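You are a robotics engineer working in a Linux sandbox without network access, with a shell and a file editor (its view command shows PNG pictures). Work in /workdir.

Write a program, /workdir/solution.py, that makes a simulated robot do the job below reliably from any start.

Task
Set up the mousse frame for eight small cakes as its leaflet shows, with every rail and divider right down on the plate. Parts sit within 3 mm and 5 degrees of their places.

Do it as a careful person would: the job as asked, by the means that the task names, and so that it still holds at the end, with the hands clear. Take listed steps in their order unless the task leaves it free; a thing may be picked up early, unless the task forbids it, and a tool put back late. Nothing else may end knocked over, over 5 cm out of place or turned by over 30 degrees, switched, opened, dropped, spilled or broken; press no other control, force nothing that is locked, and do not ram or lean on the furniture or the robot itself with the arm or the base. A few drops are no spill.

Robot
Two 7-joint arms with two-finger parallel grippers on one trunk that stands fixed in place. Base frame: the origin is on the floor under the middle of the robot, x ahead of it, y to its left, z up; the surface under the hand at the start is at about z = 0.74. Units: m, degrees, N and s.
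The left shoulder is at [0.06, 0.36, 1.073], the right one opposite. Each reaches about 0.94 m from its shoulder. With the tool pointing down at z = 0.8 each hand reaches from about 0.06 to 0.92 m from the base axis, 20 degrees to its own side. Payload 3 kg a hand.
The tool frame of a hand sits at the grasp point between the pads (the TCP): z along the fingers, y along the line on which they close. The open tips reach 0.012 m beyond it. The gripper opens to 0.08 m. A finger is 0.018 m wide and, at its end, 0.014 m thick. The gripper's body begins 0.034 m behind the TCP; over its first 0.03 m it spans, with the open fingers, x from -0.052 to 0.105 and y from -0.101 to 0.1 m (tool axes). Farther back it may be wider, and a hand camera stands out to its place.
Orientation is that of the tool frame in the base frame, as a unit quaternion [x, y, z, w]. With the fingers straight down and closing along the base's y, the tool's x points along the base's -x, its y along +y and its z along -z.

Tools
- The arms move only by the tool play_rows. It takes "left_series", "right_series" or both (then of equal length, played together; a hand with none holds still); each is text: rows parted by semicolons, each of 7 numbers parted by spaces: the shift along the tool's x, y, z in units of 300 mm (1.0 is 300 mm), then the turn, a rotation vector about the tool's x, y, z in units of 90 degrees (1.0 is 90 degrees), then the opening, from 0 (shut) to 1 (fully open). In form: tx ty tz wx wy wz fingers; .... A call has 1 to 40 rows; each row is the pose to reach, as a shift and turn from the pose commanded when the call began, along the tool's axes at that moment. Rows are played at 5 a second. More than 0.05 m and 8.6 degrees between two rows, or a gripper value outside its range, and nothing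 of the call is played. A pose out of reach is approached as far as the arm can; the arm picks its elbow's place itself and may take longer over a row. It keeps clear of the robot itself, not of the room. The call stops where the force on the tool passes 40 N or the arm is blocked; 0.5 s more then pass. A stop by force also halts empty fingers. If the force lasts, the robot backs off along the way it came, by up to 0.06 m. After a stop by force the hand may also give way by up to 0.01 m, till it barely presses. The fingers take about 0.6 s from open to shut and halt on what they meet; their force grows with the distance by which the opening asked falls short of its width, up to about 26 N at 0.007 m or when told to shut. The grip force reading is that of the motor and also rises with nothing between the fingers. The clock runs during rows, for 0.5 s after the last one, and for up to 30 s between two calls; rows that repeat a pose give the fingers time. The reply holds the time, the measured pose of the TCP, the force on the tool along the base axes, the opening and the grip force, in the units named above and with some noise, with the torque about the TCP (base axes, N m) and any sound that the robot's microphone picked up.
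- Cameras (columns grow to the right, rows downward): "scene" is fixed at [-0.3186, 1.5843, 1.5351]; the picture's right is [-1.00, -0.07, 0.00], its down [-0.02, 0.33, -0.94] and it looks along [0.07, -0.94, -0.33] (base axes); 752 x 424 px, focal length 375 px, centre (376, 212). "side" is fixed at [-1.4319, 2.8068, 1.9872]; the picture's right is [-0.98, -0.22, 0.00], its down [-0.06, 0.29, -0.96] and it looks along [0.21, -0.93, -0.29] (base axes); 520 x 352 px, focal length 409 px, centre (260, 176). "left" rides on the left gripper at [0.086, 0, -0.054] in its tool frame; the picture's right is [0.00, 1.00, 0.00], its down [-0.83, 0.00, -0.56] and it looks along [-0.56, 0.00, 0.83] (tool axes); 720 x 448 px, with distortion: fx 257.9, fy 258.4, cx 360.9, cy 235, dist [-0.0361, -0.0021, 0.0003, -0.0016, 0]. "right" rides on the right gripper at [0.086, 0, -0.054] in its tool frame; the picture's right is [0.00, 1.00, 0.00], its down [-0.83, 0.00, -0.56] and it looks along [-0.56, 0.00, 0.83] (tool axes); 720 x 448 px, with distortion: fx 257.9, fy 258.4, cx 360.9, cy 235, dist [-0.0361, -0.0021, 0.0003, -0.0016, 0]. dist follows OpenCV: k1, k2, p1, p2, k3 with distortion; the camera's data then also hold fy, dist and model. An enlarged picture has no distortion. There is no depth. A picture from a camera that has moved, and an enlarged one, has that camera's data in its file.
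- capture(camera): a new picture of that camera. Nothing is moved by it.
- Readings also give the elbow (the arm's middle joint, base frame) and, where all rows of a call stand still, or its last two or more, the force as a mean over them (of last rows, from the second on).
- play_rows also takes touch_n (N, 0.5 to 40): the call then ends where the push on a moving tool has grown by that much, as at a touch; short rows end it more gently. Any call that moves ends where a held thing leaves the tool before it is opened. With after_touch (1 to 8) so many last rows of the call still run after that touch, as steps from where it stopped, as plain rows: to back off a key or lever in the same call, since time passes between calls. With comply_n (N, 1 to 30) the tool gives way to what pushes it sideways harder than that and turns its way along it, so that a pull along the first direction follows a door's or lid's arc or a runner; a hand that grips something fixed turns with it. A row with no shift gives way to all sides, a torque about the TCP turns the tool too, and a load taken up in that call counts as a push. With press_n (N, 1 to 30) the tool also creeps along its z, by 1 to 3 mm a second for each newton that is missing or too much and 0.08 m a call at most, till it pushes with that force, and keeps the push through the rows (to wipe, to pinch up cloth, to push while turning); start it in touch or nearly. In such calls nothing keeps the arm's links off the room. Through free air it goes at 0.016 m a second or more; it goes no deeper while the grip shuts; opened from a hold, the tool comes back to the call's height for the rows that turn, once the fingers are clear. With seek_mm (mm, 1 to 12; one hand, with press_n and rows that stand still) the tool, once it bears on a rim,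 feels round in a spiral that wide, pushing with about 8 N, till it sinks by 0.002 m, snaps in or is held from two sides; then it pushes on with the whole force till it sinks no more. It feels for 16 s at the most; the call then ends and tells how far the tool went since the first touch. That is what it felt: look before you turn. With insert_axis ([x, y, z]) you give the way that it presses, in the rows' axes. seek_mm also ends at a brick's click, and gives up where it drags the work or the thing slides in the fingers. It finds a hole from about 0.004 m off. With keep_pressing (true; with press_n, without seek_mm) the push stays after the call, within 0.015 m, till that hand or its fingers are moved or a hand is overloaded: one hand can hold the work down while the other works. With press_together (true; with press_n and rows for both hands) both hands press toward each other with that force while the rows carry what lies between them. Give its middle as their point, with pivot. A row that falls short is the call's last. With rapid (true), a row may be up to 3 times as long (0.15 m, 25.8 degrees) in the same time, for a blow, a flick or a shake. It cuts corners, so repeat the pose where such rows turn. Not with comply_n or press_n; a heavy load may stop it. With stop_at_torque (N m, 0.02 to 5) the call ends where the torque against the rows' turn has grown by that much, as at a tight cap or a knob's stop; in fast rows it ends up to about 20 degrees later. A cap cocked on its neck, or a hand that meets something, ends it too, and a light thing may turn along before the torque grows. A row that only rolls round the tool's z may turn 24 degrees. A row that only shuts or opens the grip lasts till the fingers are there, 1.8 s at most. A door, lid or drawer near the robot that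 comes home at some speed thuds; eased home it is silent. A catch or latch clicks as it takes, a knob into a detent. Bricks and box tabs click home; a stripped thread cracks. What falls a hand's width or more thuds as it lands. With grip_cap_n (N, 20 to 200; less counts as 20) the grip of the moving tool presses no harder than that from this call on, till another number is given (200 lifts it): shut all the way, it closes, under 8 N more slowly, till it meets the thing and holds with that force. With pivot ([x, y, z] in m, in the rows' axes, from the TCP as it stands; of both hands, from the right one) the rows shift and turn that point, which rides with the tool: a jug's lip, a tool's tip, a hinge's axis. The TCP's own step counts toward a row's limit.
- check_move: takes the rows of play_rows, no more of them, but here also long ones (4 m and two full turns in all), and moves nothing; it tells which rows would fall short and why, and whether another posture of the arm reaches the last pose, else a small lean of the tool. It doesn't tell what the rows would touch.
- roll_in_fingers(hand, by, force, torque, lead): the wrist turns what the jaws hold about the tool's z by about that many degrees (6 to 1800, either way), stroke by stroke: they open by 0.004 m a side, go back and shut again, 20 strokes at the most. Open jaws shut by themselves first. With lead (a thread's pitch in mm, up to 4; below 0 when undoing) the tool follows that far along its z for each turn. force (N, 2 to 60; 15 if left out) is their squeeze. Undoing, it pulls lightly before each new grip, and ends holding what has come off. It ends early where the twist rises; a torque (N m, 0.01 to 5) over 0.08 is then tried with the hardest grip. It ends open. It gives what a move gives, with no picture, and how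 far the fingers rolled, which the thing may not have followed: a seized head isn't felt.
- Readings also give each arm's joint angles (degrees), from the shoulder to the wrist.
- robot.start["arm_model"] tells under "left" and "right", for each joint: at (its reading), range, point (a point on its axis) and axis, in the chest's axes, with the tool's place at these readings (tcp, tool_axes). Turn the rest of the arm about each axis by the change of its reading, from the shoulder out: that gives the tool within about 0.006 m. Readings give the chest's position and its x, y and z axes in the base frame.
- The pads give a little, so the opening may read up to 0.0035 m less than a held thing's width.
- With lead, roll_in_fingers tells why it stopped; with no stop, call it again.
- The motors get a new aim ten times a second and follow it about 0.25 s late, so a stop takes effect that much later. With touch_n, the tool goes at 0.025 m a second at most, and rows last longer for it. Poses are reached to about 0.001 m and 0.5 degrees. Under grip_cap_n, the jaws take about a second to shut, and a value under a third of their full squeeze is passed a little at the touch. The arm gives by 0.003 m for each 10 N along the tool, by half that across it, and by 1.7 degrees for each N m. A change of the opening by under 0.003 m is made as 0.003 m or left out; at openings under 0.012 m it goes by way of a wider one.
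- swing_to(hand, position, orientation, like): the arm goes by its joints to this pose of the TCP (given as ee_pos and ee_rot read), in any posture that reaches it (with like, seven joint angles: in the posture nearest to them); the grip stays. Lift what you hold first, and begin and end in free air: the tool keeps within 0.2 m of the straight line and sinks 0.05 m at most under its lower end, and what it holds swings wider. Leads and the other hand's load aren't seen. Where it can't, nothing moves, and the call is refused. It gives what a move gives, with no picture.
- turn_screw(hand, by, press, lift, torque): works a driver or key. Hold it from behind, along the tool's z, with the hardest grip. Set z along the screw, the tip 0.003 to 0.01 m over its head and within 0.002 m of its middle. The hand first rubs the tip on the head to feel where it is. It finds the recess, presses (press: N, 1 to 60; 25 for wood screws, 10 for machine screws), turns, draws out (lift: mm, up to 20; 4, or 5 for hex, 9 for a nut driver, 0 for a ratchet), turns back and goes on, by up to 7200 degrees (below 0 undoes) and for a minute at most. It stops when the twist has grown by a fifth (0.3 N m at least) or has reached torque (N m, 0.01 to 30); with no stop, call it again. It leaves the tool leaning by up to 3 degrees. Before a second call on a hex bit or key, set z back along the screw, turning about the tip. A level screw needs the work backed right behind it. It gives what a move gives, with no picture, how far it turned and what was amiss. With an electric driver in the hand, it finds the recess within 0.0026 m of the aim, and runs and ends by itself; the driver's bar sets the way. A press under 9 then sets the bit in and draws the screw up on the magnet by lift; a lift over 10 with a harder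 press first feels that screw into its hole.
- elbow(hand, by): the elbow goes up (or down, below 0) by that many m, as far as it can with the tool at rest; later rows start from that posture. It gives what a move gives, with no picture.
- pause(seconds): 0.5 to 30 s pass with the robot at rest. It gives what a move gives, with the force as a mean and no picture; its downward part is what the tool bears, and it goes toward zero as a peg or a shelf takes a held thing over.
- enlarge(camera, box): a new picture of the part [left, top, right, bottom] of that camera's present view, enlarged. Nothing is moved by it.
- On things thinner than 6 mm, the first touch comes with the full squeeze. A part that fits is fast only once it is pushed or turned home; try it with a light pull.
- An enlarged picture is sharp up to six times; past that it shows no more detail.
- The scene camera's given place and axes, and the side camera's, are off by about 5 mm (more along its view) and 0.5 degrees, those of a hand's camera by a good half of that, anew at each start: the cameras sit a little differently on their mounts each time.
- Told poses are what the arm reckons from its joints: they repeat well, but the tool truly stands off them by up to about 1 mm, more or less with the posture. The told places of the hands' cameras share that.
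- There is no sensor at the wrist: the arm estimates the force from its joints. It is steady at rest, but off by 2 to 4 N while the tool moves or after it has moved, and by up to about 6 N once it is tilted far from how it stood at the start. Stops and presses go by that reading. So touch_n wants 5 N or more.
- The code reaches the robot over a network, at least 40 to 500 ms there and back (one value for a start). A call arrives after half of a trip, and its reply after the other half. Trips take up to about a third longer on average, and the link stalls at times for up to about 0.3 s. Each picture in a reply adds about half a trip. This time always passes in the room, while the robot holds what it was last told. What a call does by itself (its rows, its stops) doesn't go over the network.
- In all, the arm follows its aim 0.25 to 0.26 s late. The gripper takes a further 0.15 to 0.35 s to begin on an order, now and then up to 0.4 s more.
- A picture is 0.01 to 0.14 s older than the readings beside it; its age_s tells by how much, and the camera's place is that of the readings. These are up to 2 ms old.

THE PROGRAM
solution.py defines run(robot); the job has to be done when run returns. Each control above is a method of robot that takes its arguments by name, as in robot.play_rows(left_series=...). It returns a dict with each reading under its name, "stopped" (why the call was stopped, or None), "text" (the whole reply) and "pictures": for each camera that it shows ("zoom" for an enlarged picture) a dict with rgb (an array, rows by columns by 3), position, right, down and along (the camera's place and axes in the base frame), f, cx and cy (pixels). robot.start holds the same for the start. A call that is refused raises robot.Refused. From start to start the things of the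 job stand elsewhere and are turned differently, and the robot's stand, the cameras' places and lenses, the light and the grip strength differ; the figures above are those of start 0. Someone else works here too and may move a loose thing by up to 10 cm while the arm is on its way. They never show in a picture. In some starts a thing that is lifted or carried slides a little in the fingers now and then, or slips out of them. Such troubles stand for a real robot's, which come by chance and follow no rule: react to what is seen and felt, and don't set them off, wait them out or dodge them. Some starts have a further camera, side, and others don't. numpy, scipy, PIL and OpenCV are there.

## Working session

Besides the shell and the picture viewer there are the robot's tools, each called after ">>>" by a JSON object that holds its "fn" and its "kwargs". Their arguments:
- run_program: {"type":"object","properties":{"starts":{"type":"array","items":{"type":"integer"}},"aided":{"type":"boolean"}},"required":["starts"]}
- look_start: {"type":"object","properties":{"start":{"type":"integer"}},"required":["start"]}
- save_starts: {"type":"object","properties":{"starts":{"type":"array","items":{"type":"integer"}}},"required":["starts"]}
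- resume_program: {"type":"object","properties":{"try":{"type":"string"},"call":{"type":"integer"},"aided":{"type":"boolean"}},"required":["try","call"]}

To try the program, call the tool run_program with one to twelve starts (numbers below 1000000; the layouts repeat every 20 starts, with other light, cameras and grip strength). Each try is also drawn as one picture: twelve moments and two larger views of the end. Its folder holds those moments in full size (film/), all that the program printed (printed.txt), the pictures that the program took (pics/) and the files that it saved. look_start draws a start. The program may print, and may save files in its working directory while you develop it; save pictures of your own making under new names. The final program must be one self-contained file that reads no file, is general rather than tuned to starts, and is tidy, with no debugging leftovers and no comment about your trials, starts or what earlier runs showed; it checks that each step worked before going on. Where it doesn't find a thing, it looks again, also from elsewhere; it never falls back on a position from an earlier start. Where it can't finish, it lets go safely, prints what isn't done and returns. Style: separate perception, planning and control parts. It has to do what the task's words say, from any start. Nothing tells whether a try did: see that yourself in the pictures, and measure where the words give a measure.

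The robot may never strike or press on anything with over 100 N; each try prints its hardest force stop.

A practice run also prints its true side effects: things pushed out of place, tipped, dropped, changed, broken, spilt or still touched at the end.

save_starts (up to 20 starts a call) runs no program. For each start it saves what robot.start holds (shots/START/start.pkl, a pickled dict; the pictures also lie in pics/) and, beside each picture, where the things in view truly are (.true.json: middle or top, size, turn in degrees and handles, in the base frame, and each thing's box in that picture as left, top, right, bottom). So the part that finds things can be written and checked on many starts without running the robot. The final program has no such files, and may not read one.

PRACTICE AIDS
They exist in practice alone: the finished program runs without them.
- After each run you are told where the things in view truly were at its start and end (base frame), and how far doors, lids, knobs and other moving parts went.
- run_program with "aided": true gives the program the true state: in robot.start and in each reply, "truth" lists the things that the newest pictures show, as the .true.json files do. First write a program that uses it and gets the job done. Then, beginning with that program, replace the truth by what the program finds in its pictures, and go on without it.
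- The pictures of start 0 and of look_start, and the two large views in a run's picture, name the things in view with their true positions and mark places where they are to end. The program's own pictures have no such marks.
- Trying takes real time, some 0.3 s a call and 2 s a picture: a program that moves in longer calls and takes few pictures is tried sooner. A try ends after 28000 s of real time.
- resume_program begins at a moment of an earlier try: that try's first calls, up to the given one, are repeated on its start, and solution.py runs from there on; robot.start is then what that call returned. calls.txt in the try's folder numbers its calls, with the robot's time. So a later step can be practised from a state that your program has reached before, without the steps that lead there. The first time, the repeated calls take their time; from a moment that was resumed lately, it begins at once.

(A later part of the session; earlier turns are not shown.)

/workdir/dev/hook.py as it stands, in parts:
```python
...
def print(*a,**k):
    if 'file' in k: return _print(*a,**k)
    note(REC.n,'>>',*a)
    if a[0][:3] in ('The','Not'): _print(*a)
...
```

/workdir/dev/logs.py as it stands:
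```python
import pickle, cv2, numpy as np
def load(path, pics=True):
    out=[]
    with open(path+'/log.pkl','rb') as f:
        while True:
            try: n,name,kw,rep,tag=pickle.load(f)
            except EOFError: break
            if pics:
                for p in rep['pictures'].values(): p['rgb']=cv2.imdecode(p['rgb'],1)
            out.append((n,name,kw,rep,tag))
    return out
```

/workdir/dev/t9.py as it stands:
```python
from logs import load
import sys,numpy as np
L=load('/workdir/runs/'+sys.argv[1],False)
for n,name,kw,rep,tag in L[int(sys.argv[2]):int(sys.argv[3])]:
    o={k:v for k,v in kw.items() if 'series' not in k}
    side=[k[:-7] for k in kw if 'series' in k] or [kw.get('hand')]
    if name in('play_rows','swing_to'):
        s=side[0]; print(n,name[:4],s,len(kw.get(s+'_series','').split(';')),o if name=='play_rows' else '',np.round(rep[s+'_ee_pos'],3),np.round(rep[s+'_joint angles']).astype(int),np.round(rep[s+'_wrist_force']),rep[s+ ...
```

>>> {"fn": "run_program", "kwargs": {"starts": [27,32,33,34,35,36], "aided": true}}

```text
start 27: the program ran to its end; ended at 1142 s after 554 calls; force stops 0; side effects: none; picture: runs/015_start27/film.png
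truly, at the start (base frame, m): mousse frame plate middle [0.504, 0.056, 0.754], turned -24.0 degrees; long silver rail middle [0.607, 0.314, 0.766], turned 6.0 degrees; long silver rail middle [0.61, 0.279, 0.766], turned 6.0 degrees; long silver rail middle [0.614, 0.243, 0.766], turned 6.0 degrees; teal divider middle [0.498, -0.159, 0.766], turned 1.0 degrees; teal divider middle [0.498, -0.195, 0.766], turned 1.0 degrees; teal divider middle [0.499, -0.231, 0.766], turned 1.0 degrees; teal divider middle [0.499, -0.267, 0.766], turned 1.0 degrees; teal divider middle [0.5, -0.303, 0.766], turned 1.0 degrees; short drying rack middle [0.499, -0.231, 0.749], turned -89.0 degrees; red knob middle [0.64, -0.5, 0.754], turned 90.0 degrees; blue bridge bar middle [0.575, -0.48, 0.744], turned -90.0 degrees; long drying rack middle [0.61, 0.279, 0.749], turned -84.0 degrees; strainer disc middle [0.46, -0.5, 0.752], turned -90.0 degrees; frame leaflet middle [0.801, -0.02, 0.873], turned -82.0 degrees; glaze depositor middle [0.505, -0.69, 0.842], turned -90.0 degrees
truly, at the end (base frame, m): mousse frame plate middle [0.516, 0.084, 0.754], turned -26.0 degrees; long silver rail middle [0.607, 0.314, 0.766], turned 6.0 degrees; long silver rail middle [0.528, 0.103, 0.771], turned -26.0 degrees; long silver rail middle [0.516, 0.085, 0.769], turned -26.0 degrees; teal divider middle [0.498, -0.159, 0.766], turned 1.0 degrees; teal divider middle [0.498, -0.195, 0.766], turned 1.0 degrees; teal divider middle [0.499, -0.231, 0.766], turned 1.0 degrees; teal divider middle [0.499, -0.267, 0.766], turned 1.0 degrees; teal divider middle [0.5, -0.303, 0.766], turned 1.0 degrees; strainer disc middle [0.46, -0.5, 0.752], turned -90.0 degrees; blue bridge bar middle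 [0.575, -0.48, 0.744], turned -90.0 degrees; short drying rack middle [0.499, -0.231, 0.749], turned -89.0 degrees; red knob middle [0.64, -0.5, 0.754], turned 90.0 degrees; long drying rack middle [0.61, 0.279, 0.749], turned -84.0 degrees; glaze depositor middle [0.505, -0.69, 0.842], turned -90.0 degrees
Not done, because the outer rail couldn't be set. Still to be set: outer rail, outer rail, middle divider, inner divider, inner divider, outer divider, outer divider.

start 32: the program ran to its end; ended at 1168 s after 521 calls; force stops 0; side effects: none; picture: runs/015_start32/film.png
truly, at the start (base frame, m): mousse frame plate middle [0.584, 0.058, 0.754], turned 51.0 degrees; long silver rail middle [0.494, 0.356, 0.766], turned 30.0 degrees; long silver rail middle [0.512, 0.325, 0.766], turned 30.0 degrees; long silver rail middle [0.529, 0.294, 0.766], turned 30.0 degrees; teal divider middle [0.657, -0.14, 0.766], turned -6.0 degrees; teal divider middle [0.654, -0.176, 0.766], turned -6.0 degrees; teal divider middle [0.65, -0.211, 0.766], turned -6.0 degrees; teal divider middle [0.647, -0.247, 0.766], turned -6.0 degrees; teal divider middle [0.643, -0.283, 0.766], turned -6.0 degrees; long drying rack middle [0.512, 0.325, 0.749], turned -60.0 degrees; short drying rack middle [0.65, -0.211, 0.749], turned -96.0 degrees; frame leaflet middle [0.881, 0.155, 0.873], turned -87.0 degrees; blue bridge bar middle [0.575, -0.48, 0.744], turned -90.0 degrees; red knob middle [0.64, -0.5, 0.754], turned 90.0 degrees; strainer disc middle [0.46, -0.5, 0.752], turned -90.0 degrees
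truly, at the end (base frame, m): mousse frame plate middle [0.584, 0.058, 0.754], turned 51.0 degrees; long silver rail middle [0.543, 0.091, 0.769], turned 51.0 degrees; long silver rail middle [0.624, 0.025, 0.769], turned 51.0 degrees; long silver rail middle [0.583, 0.058, 0.769], turned -129.0 degrees; teal divider middle [0.539, 0.055, 0.762], turned 51.0 degrees; teal divider middle [0.654, -0.176, 0.766], turned -6.0 degrees; teal divider middle [0.65, -0.211, 0.766], turned -6.0 degrees; teal divider middle [0.647, -0.247, 0.766], turned -6.0 degrees; teal divider middle [0.643, -0.283, 0.766], turned -6.0 degrees; long drying rack middle [0.512, 0.325, 0.749], turned -60.0 degrees; strainer disc middle [0.46, -0.5, 0.752], turned -90.0 degrees; blue bridge bar middle [0.575, -0.48, 0.744], turned -90.0 degrees; red knob middle [0.64, -0.5, 0.754], turned 90.0 degrees; glaze depositor middle [0.505, -0.69, 0.842], turned -90.0 degrees; short drying rack middle [0.65, -0.211, 0.749], turned -96.0 degrees
Not done, because the middle divider couldn't be set. Still to be set: middle divider, inner divider, inner divider, outer divider, outer divider.

start 33: the program ran to its end; ended at 991 s after 567 calls; force stops 0; side effects: none; picture: runs/015_start33/film.png
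truly, at the start (base frame, m): mousse frame plate middle [0.461, -0.038, 0.754], turned -41.0 degrees; long silver rail middle [0.519, 0.275, 0.766], turned 20.0 degrees; long silver rail middle [0.532, 0.241, 0.766], turned 20.0 degrees; long silver rail middle [0.544, 0.207, 0.766], turned 20.0 degrees; teal divider middle [0.466, -0.23, 0.766], turned 9.0 degrees; teal divider middle [0.471, -0.265, 0.766], turned 9.0 degrees; teal divider middle [0.477, -0.301, 0.766], turned 9.0 degrees; teal divider middle [0.483, -0.336, 0.766], turned 9.0 degrees; teal divider middle [0.488, -0.372, 0.766], turned 9.0 degrees; frame leaflet middle [0.776, 0.064, 0.873], turned -90.0 degrees; short drying rack middle [0.477, -0.301, 0.749], turned -81.0 degrees; long drying rack middle [0.532, 0.241, 0.749], turned -70.0 degrees; strainer disc middle [0.41, -0.6, 0.752], turned -90.0 degrees; blue bridge bar middle [0.525, -0.58, 0.744], turned -90.0 degrees; red knob middle [0.59, -0.6, 0.754], turned 90.0 degrees
truly, at the end (base frame, m): mousse frame plate middle [0.461, -0.038, 0.754], turned -41.0 degrees; long silver rail middle [0.495, 0.001, 0.769], turned -41.0 degrees; long silver rail middle [0.426, -0.078, 0.769], turned -41.0 degrees; long silver rail middle [0.461, -0.038, 0.769], turned 139.0 degrees; teal divider middle [0.461, -0.038, 0.769], turned 49.0 degrees; teal divider middle [0.425, -0.006, 0.769], turned 49.0 degrees; teal divider middle [0.496, -0.07, 0.769], turned 49.0 degrees; teal divider middle [0.389, 0.025, 0.769], turned 49.0 degrees; teal divider middle [0.532, -0.102, 0.769], turned 49.0 degrees; short drying rack middle [0.477, -0.301, 0.749], turned -81.0 degrees; long drying rack middle [0.531, 0.242, 0.749], turned -70.0 degrees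; blue bridge bar middle [0.525, -0.58, 0.744], turned -90.0 degrees; strainer disc middle [0.41, -0.6, 0.752], turned -90.0 degrees; red knob middle [0.59, -0.6, 0.754], turned 90.0 degrees
The frame is set up.

start 34: the program ran to its end; ended at 909 s after 553 calls; force stops 0; side effects: none; picture: runs/015_start34/film.png
truly, at the start (base frame, m): mousse frame plate middle [0.484, 0.022, 0.754], turned 176.0 degrees; long silver rail middle [0.548, 0.269, 0.766], turned 9.0 degrees; long silver rail middle [0.554, 0.233, 0.766], turned 9.0 degrees; long silver rail middle [0.559, 0.197, 0.766], turned 9.0 degrees; teal divider middle [0.534, -0.205, 0.766], turned -2.0 degrees; teal divider middle [0.532, -0.241, 0.766], turned -2.0 degrees; teal divider middle [0.531, -0.277, 0.766], turned -2.0 degrees; teal divider middle [0.529, -0.313, 0.766], turned -2.0 degrees; teal divider middle [0.528, -0.349, 0.766], turned -2.0 degrees; long drying rack middle [0.554, 0.233, 0.749], turned -81.0 degrees; short drying rack middle [0.531, -0.277, 0.749], turned -92.0 degrees; frame leaflet middle [0.837, -0.012, 0.873], turned -90.0 degrees; red knob middle [0.59, -0.55, 0.754], turned 90.0 degrees; blue bridge bar middle [0.525, -0.53, 0.744], turned -90.0 degrees; strainer disc middle [0.41, -0.55, 0.752], turned -90.0 degrees
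truly, at the end (base frame, m): mousse frame plate middle [0.484, 0.022, 0.754], turned 176.0 degrees; long silver rail middle [0.487, 0.074, 0.769], turned -4.0 degrees; long silver rail middle [0.48, -0.03, 0.769], turned -4.0 degrees; long silver rail middle [0.483, 0.022, 0.769], turned -4.0 degrees; teal divider middle [0.484, 0.022, 0.769], turned -94.0 degrees; teal divider middle [0.436, 0.025, 0.769], turned 86.0 degrees; teal divider middle [0.531, 0.018, 0.769], turned 86.0 degrees; teal divider middle [0.387, 0.029, 0.769], turned -94.0 degrees; teal divider middle [0.579, 0.015, 0.769], turned 86.0 degrees; short drying rack middle [0.531, -0.28, 0.749], turned -92.0 degrees; blue bridge bar middle [0.525, -0.53, 0.744], turned -90.0 degrees; strainer disc middle [0.41, -0.55, 0.752], turned -90.0 degrees; red knob middle [0.59, -0.55, 0.754], turned 90.0 degrees; long drying rack middle [0.554, 0.233, 0.749], turned -81.0 degrees; glaze depositor middle [0.455, -0.74, 0.842], turned -90.0 degrees
The frame is set up.

start 35: the program ran to its end; ended at 905 s after 519 calls; force stops 0; side effects: none; picture: runs/015_start35/film.png
truly, at the start (base frame, m): mousse frame plate middle [0.46, 0.059, 0.754], turned 163.0 degrees; long silver rail middle [0.495, 0.374, 0.766], turned -14.0 degrees; long silver rail middle [0.487, 0.339, 0.766], turned -14.0 degrees; long silver rail middle [0.478, 0.304, 0.766], turned -14.0 degrees; teal divider middle [0.498, -0.186, 0.766], turned -34.0 degrees; teal divider middle [0.478, -0.216, 0.766], turned -34.0 degrees; teal divider middle [0.459, -0.246, 0.766], turned -34.0 degrees; teal divider middle [0.439, -0.276, 0.766], turned -34.0 degrees; teal divider middle [0.419, -0.306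, 0.766], turned -34.0 degrees; short drying rack middle [0.459, -0.246, 0.749], turned -124.0 degrees; frame leaflet middle [0.757, 0.007, 0.873], turned -81.0 degrees; blue bridge bar middle [0.475, -0.48, 0.744], turned -90.0 degrees; red knob middle [0.54, -0.5, 0.754], turned 90.0 degrees; long drying rack middle [0.487, 0.339, 0.749], turned -104.0 degrees; strainer disc middle [0.36, -0.5, 0.752], turned -90.0 degrees
truly, at the end (base frame, m): mousse frame plate middle [0.46, 0.059, 0.754], turned 163.0 degrees; long silver rail middle [0.476, 0.109, 0.769], turned -17.0 degrees; long silver rail middle [0.444, 0.01, 0.769], turned -17.0 degrees; long silver rail middle [0.46, 0.059, 0.769], turned -17.0 degrees; teal divider middle [0.46, 0.059, 0.769], turned -107.0 degrees; teal divider middle [0.414, 0.074, 0.769], turned 73.0 degrees; teal divider middle [0.505, 0.045, 0.769], turned -108.0 degrees; teal divider middle [0.368, 0.088, 0.769], turned 73.0 degrees; teal divider middle [0.552, 0.031, 0.769], turned 73.0 degrees; long drying rack middle [0.487, 0.339, 0.749], turned -104.0 degrees; blue bridge bar middle [0.475, -0.48, 0.744], turned -90.0 degrees; red knob middle [0.54, -0.5, 0.754], turned 90.0 degrees; strainer disc middle [0.36, -0.5, 0.752], turned -90.0 degrees; short drying rack middle [0.457, -0.249, 0.749], turned -124.0 degrees; glaze depositor middle [0.405, -0.69, 0.842], turned -90.0 degrees
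The frame is set up.

start 36: the program ran to its end; ended at 234 s after 126 calls; force stops 0; side effects: none; picture: runs/015_start36/film.png
truly, at the start (base frame, m): mousse frame plate middle [0.433, 0.012, 0.754], turned 39.0 degrees; long silver rail middle [0.506, 0.313, 0.766], turned -18.0 degrees; long silver rail middle [0.495, 0.278, 0.766], turned -18.0 degrees; long silver rail middle [0.483, 0.244, 0.766], turned -18.0 degrees; teal divider middle [0.415, -0.214, 0.766], turned -33.0 degrees; teal divider middle [0.395, -0.244, 0.766], turned -33.0 degrees; teal divider middle [0.375, -0.274, 0.766], turned -33.0 degrees; teal divider middle [0.356, -0.304, 0.766], turned -33.0 degrees; teal divider middle [0.336, -0.334, 0.766], turned -33.0 degrees; short drying rack middle [0.375, -0.274, 0.749], turned -123.0 degrees; blue bridge bar middle [0.475, -0.53, 0.744], turned -90.0 degrees; red knob middle [0.54, -0.55, 0.754], turned 90.0 degrees; frame leaflet middle [0.764, 0.119, 0.873], turned -99.0 degrees; long drying rack middle [0.495, 0.278, 0.749], turned -108.0 degrees; strainer disc middle [0.36, -0.55, 0.752], turned -90.0 degrees
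truly, at the end (base frame, m): mousse frame plate middle [0.433, 0.012, 0.754], turned 39.0 degrees; long silver rail middle [0.506, 0.313, 0.766], turned -18.0 degrees; long silver rail middle [0.495, 0.278, 0.766], turned -18.0 degrees; long silver rail middle [0.363, -0.4, 0.76], turned 0.0 degrees; teal divider middle [0.415, -0.214, 0.766], turned -33.0 degrees; teal divider middle [0.395, -0.244, 0.766], turned -33.0 degrees; teal divider middle [0.375, -0.274, 0.766], turned -33.0 degrees; teal divider middle [0.356, -0.304, 0.766], turned -33.0 degrees; teal divider middle [0.336, -0.334, 0.766], turned -33.0 degrees; long drying rack middle [0.495, 0.278, 0.749], turned -108.0 degrees; blue bridge bar middle [0.475, -0.53, 0.744], turned -90.0 degrees; short drying rack middle [0.375, -0.274, 0.749], turned -123.0 degrees; red knob middle [0.54, -0.55, 0.754], turned 90.0 degrees; strainer disc middle [0.36, -0.55, 0.752], turned -90.0 degrees; glaze depositor middle [0.405, -0.74, 0.842], turned -90.0 degrees
Not done, because a rail that got away can't be found. Still to be set: middle rail, outer rail, outer rail, middle divider, inner divider, inner divider, outer divider, outer divider.
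```

```bash
cd /workdir; cat > dev/nn.sh <<'E'
#!/bin/sh
# notes without the routine lines
for d in "$@"; do echo "== $d"; grep -v -E "^cal|^leafl|held True .* \[-?[01]\.. -?[01]\.. [0-3]\.. -?[01]\.. -?[01]\.. |set True .* h -?0\.|force on the tool changed by as much|^[0-9]+ (middle|outer|inner)|part (False|True)|would fall short|stand .* True|slipped out" /workdir/runs/$d/notes.txt | cut -c1-130 | awk '{k=$0; sub(/^ *[0-9]+ /,"",k); if (k ~ /^loose/) {split(k,w," "); k=w[1] int(substr(w[4],2)/3) int(w[5]/3)}; c[k]++; if (c[k]<=2) print}' | head -${N:-30}; done
E
N=34 dev/nn.sh 015_start27 015_start36; dev/nn.sh 015_start32 | tail -0; grep -v -E "part (False|True)|would fall" runs/015_start32/notes.txt | awk '$1>230' | head -24 | cut -c1-130
```

```text
== 015_start27
  47 INDUCED FLIP
  61 take_over 
  68 held True 0.62/232 [-58.3 0.1 0.7 -179.0 -0.1 0.2] T[0.9 -0.7 0.4] tilt 90
  75 take_over 
  81 INDUCED DROP 9/15
  92 loose True 0.51/789 [482.4 27.2 788.5] yaw -16 tilt 0 T[0.4 0.2 -0.5] tilt 0
  96 grip left faces [0.0 0.0 2.0 0.1 -0.0 -0.0] open 16 head -16
  128 INDUCED DROP 7/10
  137 loose True 0.47/577 [517.0 75.9 770.1] yaw -23 tilt 90 T[1.0 -0.1 -0.9] tilt 90
  141 grip left pinch [-58.0 5.0 0.0 -90.0 -0.0 0.0] open 50 head -23
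147 >> outer rail: the fingers missed the rail
  156 loose True 0.51/707 [516.8 76.9 770.5] yaw -24 tilt 90 T[0.8 -0.1 -0.5] tilt 90
  160 grip left pinch [-58.0 5.0 0.0 -90.0 -0.0 0.0] open 50 head -24
166 >> outer rail: the fingers missed the rail
  179 grip left pinch [-58.0 -5.0 0.0 -0.0 127.3 -127.3] open 50 head -24
  194 loose True 0.51/683 [517.2 79.0 771.1] yaw -24 tilt 90 T[0.2 -0.0 0.1] tilt 90
  198 grip left pinch [-58.0 5.0 0.0 -90.0 -0.0 0.0] open 50 head -24
  213 loose True 0.52/702 [518.4 79.8 770.5] yaw 156 tilt 91 T[0.4 -0.2 -0.5] tilt 90
  217 grip left pinch [-58.0 -5.0 0.0 -0.0 127.3 -127.3] open 50 head -24
  232 loose True 0.53/706 [518.6 81.2 770.6] yaw 156 tilt 90 T[0.6 0.2 -0.4] tilt 90
  236 grip left pinch [-58.0 -5.0 -0.0 -0.0 127.3 -127.3] open 50 head -24
  253 loose True 0.51/706 [518.7 82.5 770.2] yaw -24 tilt 90 T[0.7 -0.5 -0.8] tilt 90
  272 loose True 0.52/709 [519.2 84.0 770.7] yaw 156 tilt 90 T[0.2 0.0 -0.3] tilt 90
  276 grip left pinch [-58.0 -5.0 -0.0 -0.0 127.3 -127.3] open 50 head -24
  291 loose True 0.52/685 [519.6 85.5 770.8] yaw 156 tilt 90 T[0.6 -0.5 -0.2] tilt 90
  314 grip left pinch [-58.0 5.0 -0.0 -90.0 -0.0 0.0] open 50 head -24
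  329 loose True 0.52/689 [520.5 88.4 771.3] yaw -24 tilt 90 T[0.5 -0.6 0.3] tilt 90
  348 loose True 0.52/688 [521.0 89.3 771.0] yaw 156 tilt 90 T[0.0 -0.7 -0.0] tilt 90
  369 loose True 0.53/692 [521.8 90.9 770.9] yaw -24 tilt 91 T[0.8 -0.1 -0.1] tilt 90
  373 grip left pinch [-58.0 5.0 0.0 -90.0 -0.0 -0.0] open 50 head -24
  388 loose True 0.51/675 [522.2 91.9 771.0] yaw -24 tilt 91 T[0.2 -0.1 -0.0] tilt 90
  407 loose True 0.52/689 [522.6 93.1 770.7] yaw -24 tilt 90 T[0.6 0.1 -0.3] tilt 90
  426 loose True 0.51/708 [523.4 94.6 770.5] yaw -25 tilt 90 T[0.4 -0.4 -0.5] tilt 90
  430 grip left pinch [-58.0 5.0 0.0 -90.0 -0.0 0.0] open 50 head -25
== 015_start36
  48 INDUCED FLIP
  62 take_over 
  66 stop 16 (right hand): the held thing left the tool; the commanded
  76 loose False 0.35/466 [449.9 0.4 939.3] yaw 180 tilt 90 T[-45.1 -277.6 173.3] tilt 0
  85 loose False 0.31/401 [449.9 0.4 939.3] yaw 180 tilt 90 T[-45.1 -277.6 173.3] tilt 0
124 >> Not done, because a rail that got away can't be found. Still to be set: middle rail, outer rail, outer rail, middle divider
cpu 62
leaflets ['[87.5 15.6 -86.5]', '[86.5 -72.8 -89.7]']
cal right [1.4 -0.9 -1.4 0.4 1.7 -2.1] table 0.7394
cal left [-1.6 2.4 -7.3 0.6 -2.2 -1.5] table 0.7379
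  236 loose True 0.51/661 [491.3 355.8 764.8] yaw -150 tilt 1 T[-0.7 0.8 -1.2] tilt 0
  240 grip left faces [-0.0 -0.0 2.0 0.0 1.5 180.0] open 16 head 30
  250 INDUCED DROP 7/9
250 >> outer rail: the rail slipped out of the fingers
  259 loose True 0.69/815 [532.0 125.4 748.2] yaw 57 tilt 76 T[-1.0 1.4 -1.8] tilt 76
  263 grip left pinch [-58.0 8.5 0.6 -85.7 -0.0 0.0] open 50 head 57
  266 stop 5 (left hand): the force on the tool changed by as much as w
  275 held True 0.53/279 [-57.7 -0.3 8.4 -86.5 -0.6 0.5] T[0.0 -0.3 -0.5] tilt 42
  283 take_over 
  289 held True 0.63/233 [-0.1 -0.5 0.8 -0.1 0.7 0.2] T[-0.4 -0.6 0.6] tilt 1
  296 set True 0.69/466 [-0.2 -0.3 0.4 -0.8 -0.0 -0.1] h 0.5 T[-0.4 -0.3 -0.5] tilt 0
296 middle divider
  304 INDUCED FLIP
  319 take_over 
  326 held True 0.67/140 [-59.0 -0.1 2.2 -178.8 -0.1 -0.7] T[-0.1 0.2 0.5] tilt 90
  333 take_over 
  339 INDUCED DROP 3/17
339 >> middle divider: the divider slipped out of the fingers
  349 stand plate True 0.53/3561
  349 loose True 0.65/431 [538.9 54.5 762.0] yaw -129 tilt 125 T[-0.1 -0.5 0.0] tilt 125
  349 pick_up False
```

```bash
cd /workdir/dev; python3 t9.py 015_start36 58 70; python3 - <<'E'
from logs import load
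L=load('/workdir/runs/015_start36',False)
for n in range(61,68): print(n,L[n][1],L[n][3].get('time_s'),L[n][3].get('right_finger_gap'),L[n][3].get('right_finger_force'),[l for l in L[n][3]['text'].split('\n') if 'sound' in l or 'heard' in l or 'thud' in l],[(t['centre'],t['tilt']) for t in L[n][3].get('truth',[]) if 'rail' in t['name']][-1:])
E
grep -h -E "REFUSED|untwist" ../runs/01[3-5]*/notes.txt | cut -c1-100 | head -20
```

```text
58 play right 1 {'grip_cap_n': 20} [ 0.507 -0.002  0.938] [ 20  23   0 132 108  82 -66] [-2. -0.  0.] 0.0039  
59 play left 1 {} [0.45  0.002 0.938] [ -2  20  25 141 108  75 -72] [-2. -0.  1.] 0.0238  
60 play left 3 {} [0.449 0.103 0.939] [-10  15  18 146  95  83 -71] [-2.  0. -0.] 0.0238  
61 play left 13 {} [0.45 0.4  1.06] [-30 -29  23 147  12  60 -16] [ 1. -1.  0.] 0.0238  
62 swin left 1  [0.45  0.401 1.059] [ 17 -29 -22 147 -12  60   4] [ 0. -0.  1.] 0.0238  
63 swin left 1  [0.45  0.401 1.059] [ 17 -29 -22 147 -12  60   4] [ 0. -0.  1.] 0.0238  
64 play right 13 {} [ 0.45  -0.4    1.059] [ -6 -27   0 148   0  59  -6] [ 0. -0. -0.] 0.0039  
66 play right 16 {} [ 0.507 -0.002  0.939] [ 20  23   1 132 109  82 -66] [-3. -1. -0.] 0.0059  row 16 (right hand): the held thing left the tool; the commanded pose is now th 
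68 play right 13 {} [ 0.45 -0.4   1.06] [ -7 -27   1 148   0  59  -6] [-1.  1.  0.] 0.0039  
69 play left 12 {} [ 0.429 -0.016  0.901] [ 34  12  13 132 -14  36  93] [ 0. -1.  1.] 0.08  
61 play_rows 88.7 0.0039 17.1 [] [([0.45, 0.0, 0.939], 90)]
62 swing_to 91.0 0.0039 17.1 [] [([0.45, 0.0, 0.939], 90)]
63 swing_to 91.8 0.0039 17.0 [] [([0.45, 0.0, 0.939], 90)]
64 play_rows 95.3 0.0039 17.0 [] [([0.392, -0.4, 1.057], 180)]
65 check_move None None None [] [([0.392, -0.4, 1.057], 180)]
66 play_rows 100.0 0.0059 0.1 [] [([0.418, 0.004, 0.932], 89)]
67 check_move None None None [] [([0.42, 0.004, 0.922], 89)]
  322 REFUSED swing_to it found no way there; nothing moved
  322 untwist [-136.2, 37.5, 134.6, 145.5, -28.1, 65.9, 17.2]
  412 REFUSED swing_to it found no way there; nothing moved
  412 untwist [-135.6, 38.1, 134.1, 145.5, -28.6, 66.2, 17.5]
  148 REFUSED swing_to it found no way there; nothing moved
  148 untwist [131.2, 34.5, -140.5, 146.3, 23.6, 64.0, -25.6]
  463 untwist [11.7, -27.5, -46.0, 154.4, 146.4, -32.8, -161.9]
  467 untwist [-105.5, -98.8, 64.9, 173.8, 81.8, 96.2, -72.3]
  260 REFUSED swing_to it found no way there; nothing moved
  260 untwist [127.8, 36.2, -137.6, 145.9, 26.2, 65.2, -27.6]
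  104 REFUSED swing_to it found no way there; nothing moved
  104 untwist [131.7, 34.7, -140.6, 146.4, 23.4, 63.6, -25.3]
  438 REFUSED swing_to it found no way there; nothing moved
  438 untwist [127.7, 36.1, -137.5, 146.1, 26.4, 64.9, -27.8]
```

```bash
cd /workdir/dev; wc -l src/*.py; cat build.sh; cat ed.py; cat src/1_geometry.py src/2_models.py
```

```text
  133 src/1_geometry.py
  168 src/2_models.py
  404 src/3_perception.py
  179 src/4_scene.py
  329 src/5_planning.py
  301 src/6_control.py
  133 src/7_lookout.py
  184 src/8_job.py
 1831 total
#!/bin/sh
# build.sh [dev]
cd /workdir/dev
cat src/*.py > sol.py
if [ "$1" = dev ]; then cat sol.py hook.py inject.py > ../solution.py; elif [ "$1" = final ]; then cp sol.py ../solution.py; fi
"""edit helper: rep(file, old, new); fn(file, name, new_text) replaces a def/class block"""
import re
def rep(f,a,b,n=1):
    f='/workdir/dev/src/'+f.removesuffix('.py')+'.py'; s=open(f).read(); assert s.count(a)>=1,('missing',a); assert n==0 or s.count(a)==n,('count',s.count(a),a)
    open(f,'w').write(s.replace(a,b))
def fn(f,name,new):
    f='/workdir/dev/src/'+f.removesuffix('.py')+'.py'; L=open(f).read().split('\n')
    I=[i for i,l in enumerate(L) if re.match(r'\s*(def|class) %s\b'%name,l)]; assert len(I)==1,(name,I)
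    i=I[0]; ind=len(L[i])-len(L[i].lstrip()); j=i+1
    while j<len(L) and (not L[j].strip() or len(L[j])-len(L[j].lstrip())>ind): j+=1
    while not L[j-1].strip(): j-=1
    if not new.strip():
        while j<len(L) and not L[j].strip(): j+=1
        L[i:j]=[]
    else: L[i:j]=new.strip('\n').split('\n')
    open(f,'w').write('\n'.join(L))
"""Sets up the mousse frame: three rails and five dividers, in the leaflet's order.

The sections are geometry, models of the things, perception, planning, control
and the job itself. Lengths are in metres, angles in radians, and poses are
4 x 4 matrices in the base frame unless a name says otherwise.
"""
import collections
import contextlib
import copy
import itertools

import cv2
import numpy as np
from scipy.optimize import least_squares
from scipy.spatial import cKDTree
from scipy.spatial.transform import Rotation

MM = 0.001
DEG = np.pi / 180
inv = np.linalg.inv
norm = np.linalg.norm


# ----------------------------------------------------------------------------
# Geometry
# ----------------------------------------------------------------------------

def first(count, items):
    return list(itertools.islice(items, count))


def pose_of(step):
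    """Poses from steps (..., 6): a shift and a rotation vector."""
    step = np.array(step, float)
    pose = np.zeros(step.shape[:-1] + (4, 4))
    turns = Rotation.from_rotvec(step[..., 3:].reshape(-1, 3)).as_matrix()
    pose[..., :3, :3] = turns.reshape(step.shape[:-1] + (3, 3))
    pose[..., :3, 3] = step[..., :3]
    pose[..., 3, 3] = 1
    return pose


def step_of(pose):
    return np.r_[pose[:3, 3], Rotation.from_matrix(pose[:3, :3]).as_rotvec()]


def shift(x=0.0, y=0.0, z=0.0):
    return pose_of([x, y, z, 0, 0, 0])


def turn(x=0.0, y=0.0, z=0.0):
    return pose_of([0, 0, 0, x, y, z])


def spread_of(*mm_and_degrees):
    return np.array(mm_and_degrees) * [MM, MM, MM, DEG, DEG, DEG]


def carried(pose, points):
    return points @ pose[:3, :3].T + pose[:3, 3]


def unit(vectors):
    return vectors / np.maximum(norm(vectors, axis=-1, keepdims=True), 1e-12)


def yaw_of(pose):
    return np.arctan2(pose[1, 0], pose[0, 0])


def levelled(pose):
    return pose_of([*pose[:3, 3], 0, 0, yaw_of(pose)])


def same_way(pose, other):
    """Of a pose and its twin turned end for end, the one that points as the other does."""
    return pose if pose[:3, 0] @ other[:3, 0] >= 0 else pose @ turn(z=np.pi)


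def wrapped(angle):
    return (angle + np.pi) % (2 * np.pi) - np.pi


def box(x, y, z):
    """The map from the cube [-1, 1]^3 to a box with these ranges in mm."""
    ranges = np.array([x, y, z]) * MM
    return shift(*ranges.mean(1)) @ np.diag([*np.ptp(ranges, axis=1) / 2, 1])


def hidden(points, eye, boxes):
    """Tells for each point whether a box stands between it and the eye."""
    half = norm(boxes[:, :3, :3], axis=1)
    to_cube = inv(boxes)[:, :3] * (half / (half - 0.4 * MM))[:, :, None]
    start = (to_cube @ np.append(eye, 1))[:, :, None]
    ray = to_cube[:, :, :3] @ (points - eye).T
    ray[np.abs(ray) < 1e-9] = 1e-9
    low, high = (-1 - start) / ray, (1 - start) / ray
    enters = np.minimum(low, high).max(1)
    leaves = np.maximum(low, high).min(1)
    return ((enters < leaves) & (enters < 1) & (enters > 0)).any(0)


def bounds(boxes):
    return boxes[:, :3, 3], np.abs(boxes[:, :3, :3]).sum(2)


def clearance(these, those, enough=0.05):
    """The least gap between two sets of boxes, below zero where they overlap."""
    (middles, halves), (other_middles, other_halves) = bounds(these), bounds(those)
    rough = np.abs(middles[:, None] - other_middles) - halves[:, None] - other_halves
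    i, j = np.nonzero(rough.max(2) < enough)
    if not len(i):
        return enough
    sides = np.concatenate([these[i, :3, :3], those[j, :3, :3]], 2)
    axes = unit(sides.swapaxes(1, 2))
    crossed = np.cross(axes[:, :3, None], axes[:, None, 3:]).reshape(-1, 9, 3)
    axes = np.concatenate([axes, unit(crossed)], 1)
    apart = np.abs(axes @ (these[i] - those[j])[:, :3, 3:])[..., 0]
    gaps = apart - np.abs(axes @ sides).sum(2)
    gaps[norm(axes, axis=2) < 0.5] = -np.inf
    return min(enough, gaps.max(1).min())


def extent(boxes):
    """The least and the greatest x, y and z that some boxes reach."""
    middles, halves = bounds(boxes)
    return (middles - halves).min(0), (middles + halves).max(0)


def lowest(boxes):
    return extent(boxes)[0][2]


# ----------------------------------------------------------------------------
# Models of the things and of the hand (figures in mm)
# ----------------------------------------------------------------------------

EDGE, LINE, PLAIN, TEAL, RED = range(5)
X, Y, Z = np.eye(3)


class Shape:
    """Boxes that a thing fills, and sample points that tell how it looks.

    A sample is a row: place, direction of its edge, the outward normals of the
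    two faces there, cue and weight. A line is a long edge by which a search may
    begin: its direction, its offset to the side, its height and half its length.
    """

    def __init__(self):
        self.samples = np.zeros((0, 14))
        self.boxes = np.zeros((0, 4, 4))
        self.lines = []

    points = property(lambda self: self.samples[:, :3])
    cues = property(lambda self: self.samples[:, 12].astype(int))

    def add_box(self, x, y, z):
        self.boxes = np.concatenate([self.boxes, [box(x, y, z)]])

    def add_edge(self, a, b, normal, other_normal, cue=EDGE, spacing=5.0):
        a, b = np.array(a, float), np.array(b, float)
        count = max(1, round(norm(b - a) / spacing))
        rows = [[*(a + (b - a) * (i + 0.5) / count) * MM, *unit(b - a),
                 *normal, *other_normal, cue, 1] for i in range(count)]
        self.samples = np.concatenate([self.samples, rows])

    def add_patch(self, xs, ys, zs, normal, cue):
        rows = [[*np.array(point) * MM, *X, *normal, *normal, cue, 1]
                for point in itertools.product(xs, ys, zs)]
        self.samples = np.concatenate([self.samples, rows])

    def add_prism(self, outline, across, axis, depths, spacings, foot=True):
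        """Edges of an anticlockwise outline (across, z), drawn out along an axis."""
        corners = np.array([u * across + v * Z for u, v in outline], float)
        sides = np.roll(corners, -1, 0) - corners
        normals = unit(np.cross(sides, np.cross(across, Z)))
        for i, (corner, side, normal) in enumerate(zip(corners, sides, normals)):
            if foot or i > 1:
                self.add_edge(corner + depths[0] * axis, corner + depths[1] * axis,
                              normal, normals[i - 1], spacing=spacings[1])
            if foot or i > 0:
                for depth, face in zip(depths, (-axis, axis)):
                    start = corner + depth * axis
                    self.add_edge(start, start + side, normal, face, spacing=spacings[0])

    def add_shape(self, shape, pose):
        samples = shape.samples.copy()
        samples[:, :12] = (samples[:, :12].reshape(-1, 3) @ pose[:3, :3].T).reshape(-1, 12)
        samples[:, :3] += pose[:3, 3]
        self.samples = np.concatenate([self.samples, samples])
        self.boxes = np.concatenate([self.boxes, pose @ shape.boxes])

    def add_comb(self, across, axis, depths, half, heights, slots, root, spacings=(5, 5),
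                 foot=True):
        """A wall with chamfered slots that reach from its top down to the root."""
        low, top = heights
        outline = [(-half, low), (half, low), (half, top)]
        for u in sorted(slots, reverse=True):
            outline += [(u + 4.5, top), (u + 2.5, top - 3), (u + 2.5, root),
                        (u - 2.5, root), (u - 2.5, top - 3), (u - 4.5, top)]
        self.add_prism(outline + [(-half, top)], across, axis, depths, spacings, foot)
        walls = [-half, *(u + side for u in sorted(slots) for side in (-2.5, 2.5)), half]
        blocks = [(span, (root, top)) for span in zip(walls[::2], walls[1::2])]
        for span, height in blocks + [((-half, half), (low, root))] * (root > low):
            self.add_box(*((span, depths) if across[0] else (depths, span)), height)


class Kind:
    """A rail or a divider: x along it, y through it, z up as it stands in the frame."""

    def __init__(self, name, half, notches, notches_up, cue, rack_half, comb, places):
        self.name, self.half, self.cue = name, half * MM, cue
        self.notches = np.array(notches) * MM
        blade = Shape()
        blade.add_comb(X, Y, (-2, 2), half, (-20, 20), notches, -0.5, (5, 2))
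        walls = sorted([-half, half, *notches])
        middles = [a + (b - a) * k for a, b in zip(walls, walls[1:]) if b - a > 20
                   for k in ((0.3, 0.5, 0.7) if b - a > 30 else (0.5,))]
        for side in (-1, 1):
            blade.add_patch(middles, [2 * side], [-11, 0, 11], side * Y, cue)
        if cue == TEAL:
            blade.add_patch(np.linspace(4 - half, half - 4, 12), [0], [-20], -Z, cue)
        self.shape = Shape()
        self.shape.add_shape(blade, turn(x=0 if notches_up else np.pi))
        self.rack = make_rack(rack_half, comb, places)
        self.rack.lines += [(0, y, 46, half) for y in places]
        self.in_rack = [shift(0, y * MM, 26 * MM) for y in places]


def make_rack(half, comb, places):
    rack = Shape()
    rack.add_prism([(-half, 0), (half, 0), (half, 6), (-half, 6)], Y, X,
                   (-comb[1], comb[1]), (8, 8), foot=False)
    rack.add_box((-comb[1], comb[1]), (-half, half), (0, 6))
    for depths in (comb, (-comb[1], -comb[0])):
        rack.add_comb(Y, X, depths, half, (6, 18), places, 6, foot=False)
        rack.lines += [(np.pi / 2, depth, 18, half) for depth in depths]
    return rack


def make_plate():
    """The plate: x along the rails, origin on the table under its middle."""
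    plate = Shape()
    plate.add_prism([(-76, 0), (76, 0), (76, 9), (-76, 9)], Y, X, (-132, 132), (12, 12),
                    foot=False)
    plate.add_box((-132, 132), (-76, 76), (0, 9))
    for side in (-1, 1):
        plate.add_comb(Y, X, sorted((106 * side, 121 * side)), 70, (9, 29),
                       (-52, 0, 52), 9, foot=False)
        stop = sorted((121 * side, 129 * side))
        plate.add_box(stop, (-70, 70), (9, 29))
        plate.lines += [(0, 70 * side, 9.7, 102), (np.pi / 2, 102 * side, 9.7, 70),
                        (np.pi / 2, 121 * side, 29, 70)]
        plate.add_edge((129 * side, -70, 29), (129 * side, 70, 29), Z, side * X)
    outlines = [(0, 0, 102, 70, EDGE)]
    outlines += [(x, y, 15.68, 17.68, LINE) for x in (-72, -24, 24, 72) for y in (-26, 26)]
    for x, y, dx, dy, cue in outlines:
        for side in (-1, 1):
            plate.add_edge((x + side * dx, y - dy + 2, 9.7), (x + side * dx, y + dy - 2, 9.7),
                           Z, Z, cue, spacing=7)
            plate.add_edge((x - dx + 2, y + side * dy, 9.7), (x + dx - 2, y + side * dy, 9.7),
                           Z, Z, cue, spacing=7)
    plate.samples[plate.cues == LINE, 13] = 5
    plate.add_patch(np.linspace(-96, 96, 9), (-63, -34, -18, 18, 34, 63), [9.7], Z, RED)
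    return plate


def make_leaflet():
    """A leaflet that leans back on its stand: origin under its lower edge, x behind it."""
    sheet, leaflet = Shape(), Shape()
    sheet.add_box((0, 4), (-212, 212), (0, 299))
    for height in (4, 12):
        sheet.add_edge((0, -210, height), (0, 210, height), -X, -X, spacing=8)
    for y in (-210, -101.5, 0, 101.5, 210):
        sheet.add_edge((0, y, 14), (0, y, 150), -X, -X, spacing=8)
    sheet.add_patch([0], np.linspace(-180, 180, 16), [24], -X, PLAIN)
    leaflet.add_shape(sheet, turn(y=27 * DEG))
    leaflet.add_box((70, 195), (-212, 212), (0, 120))
    leaflet.lines = [(side * np.pi / 2, 0, 3, 210) for side in (-1, 1)]
    return leaflet


def hand_boxes(opening):
    """Fingers, body, camera and wrist of a hand in its tool frame."""
    gap = opening / MM / 2
    fingers = [box(x, sorted(side * (gap + np.array(y))), z) for side in (-1, 1)
               for x, y, z in (((-9, 9), (0, 14), (-9, 12)), ((-10, 10), (6, 21), (-20, -9)),
                               ((-11, 11), (12, 27), (-34, -20)))]
    return np.array(fingers + [
        box((-24, 24), (-101, 101), (-112, -34)), box((-52, -24), (-17, 17), (-82, -44)),
        box((66, 110), (-15, 15), (-84, -48)), box((24, 70), (-6, 6), (-100, -64)),
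        box((-46, 46), (-46, 46), (-260, -112))])


RAIL = Kind("rail", 120, (-96, -48, 0, 48, 96), True, PLAIN, 54, (66, 78), (-36, 0, 36))
DIVIDER = Kind("divider", 68, (-52, 0, 52), False, TEAL, 90, (28, 40), (-72, -36, 0, 36, 72))
PLATE = make_plate()
LEAFLET = make_leaflet()
```

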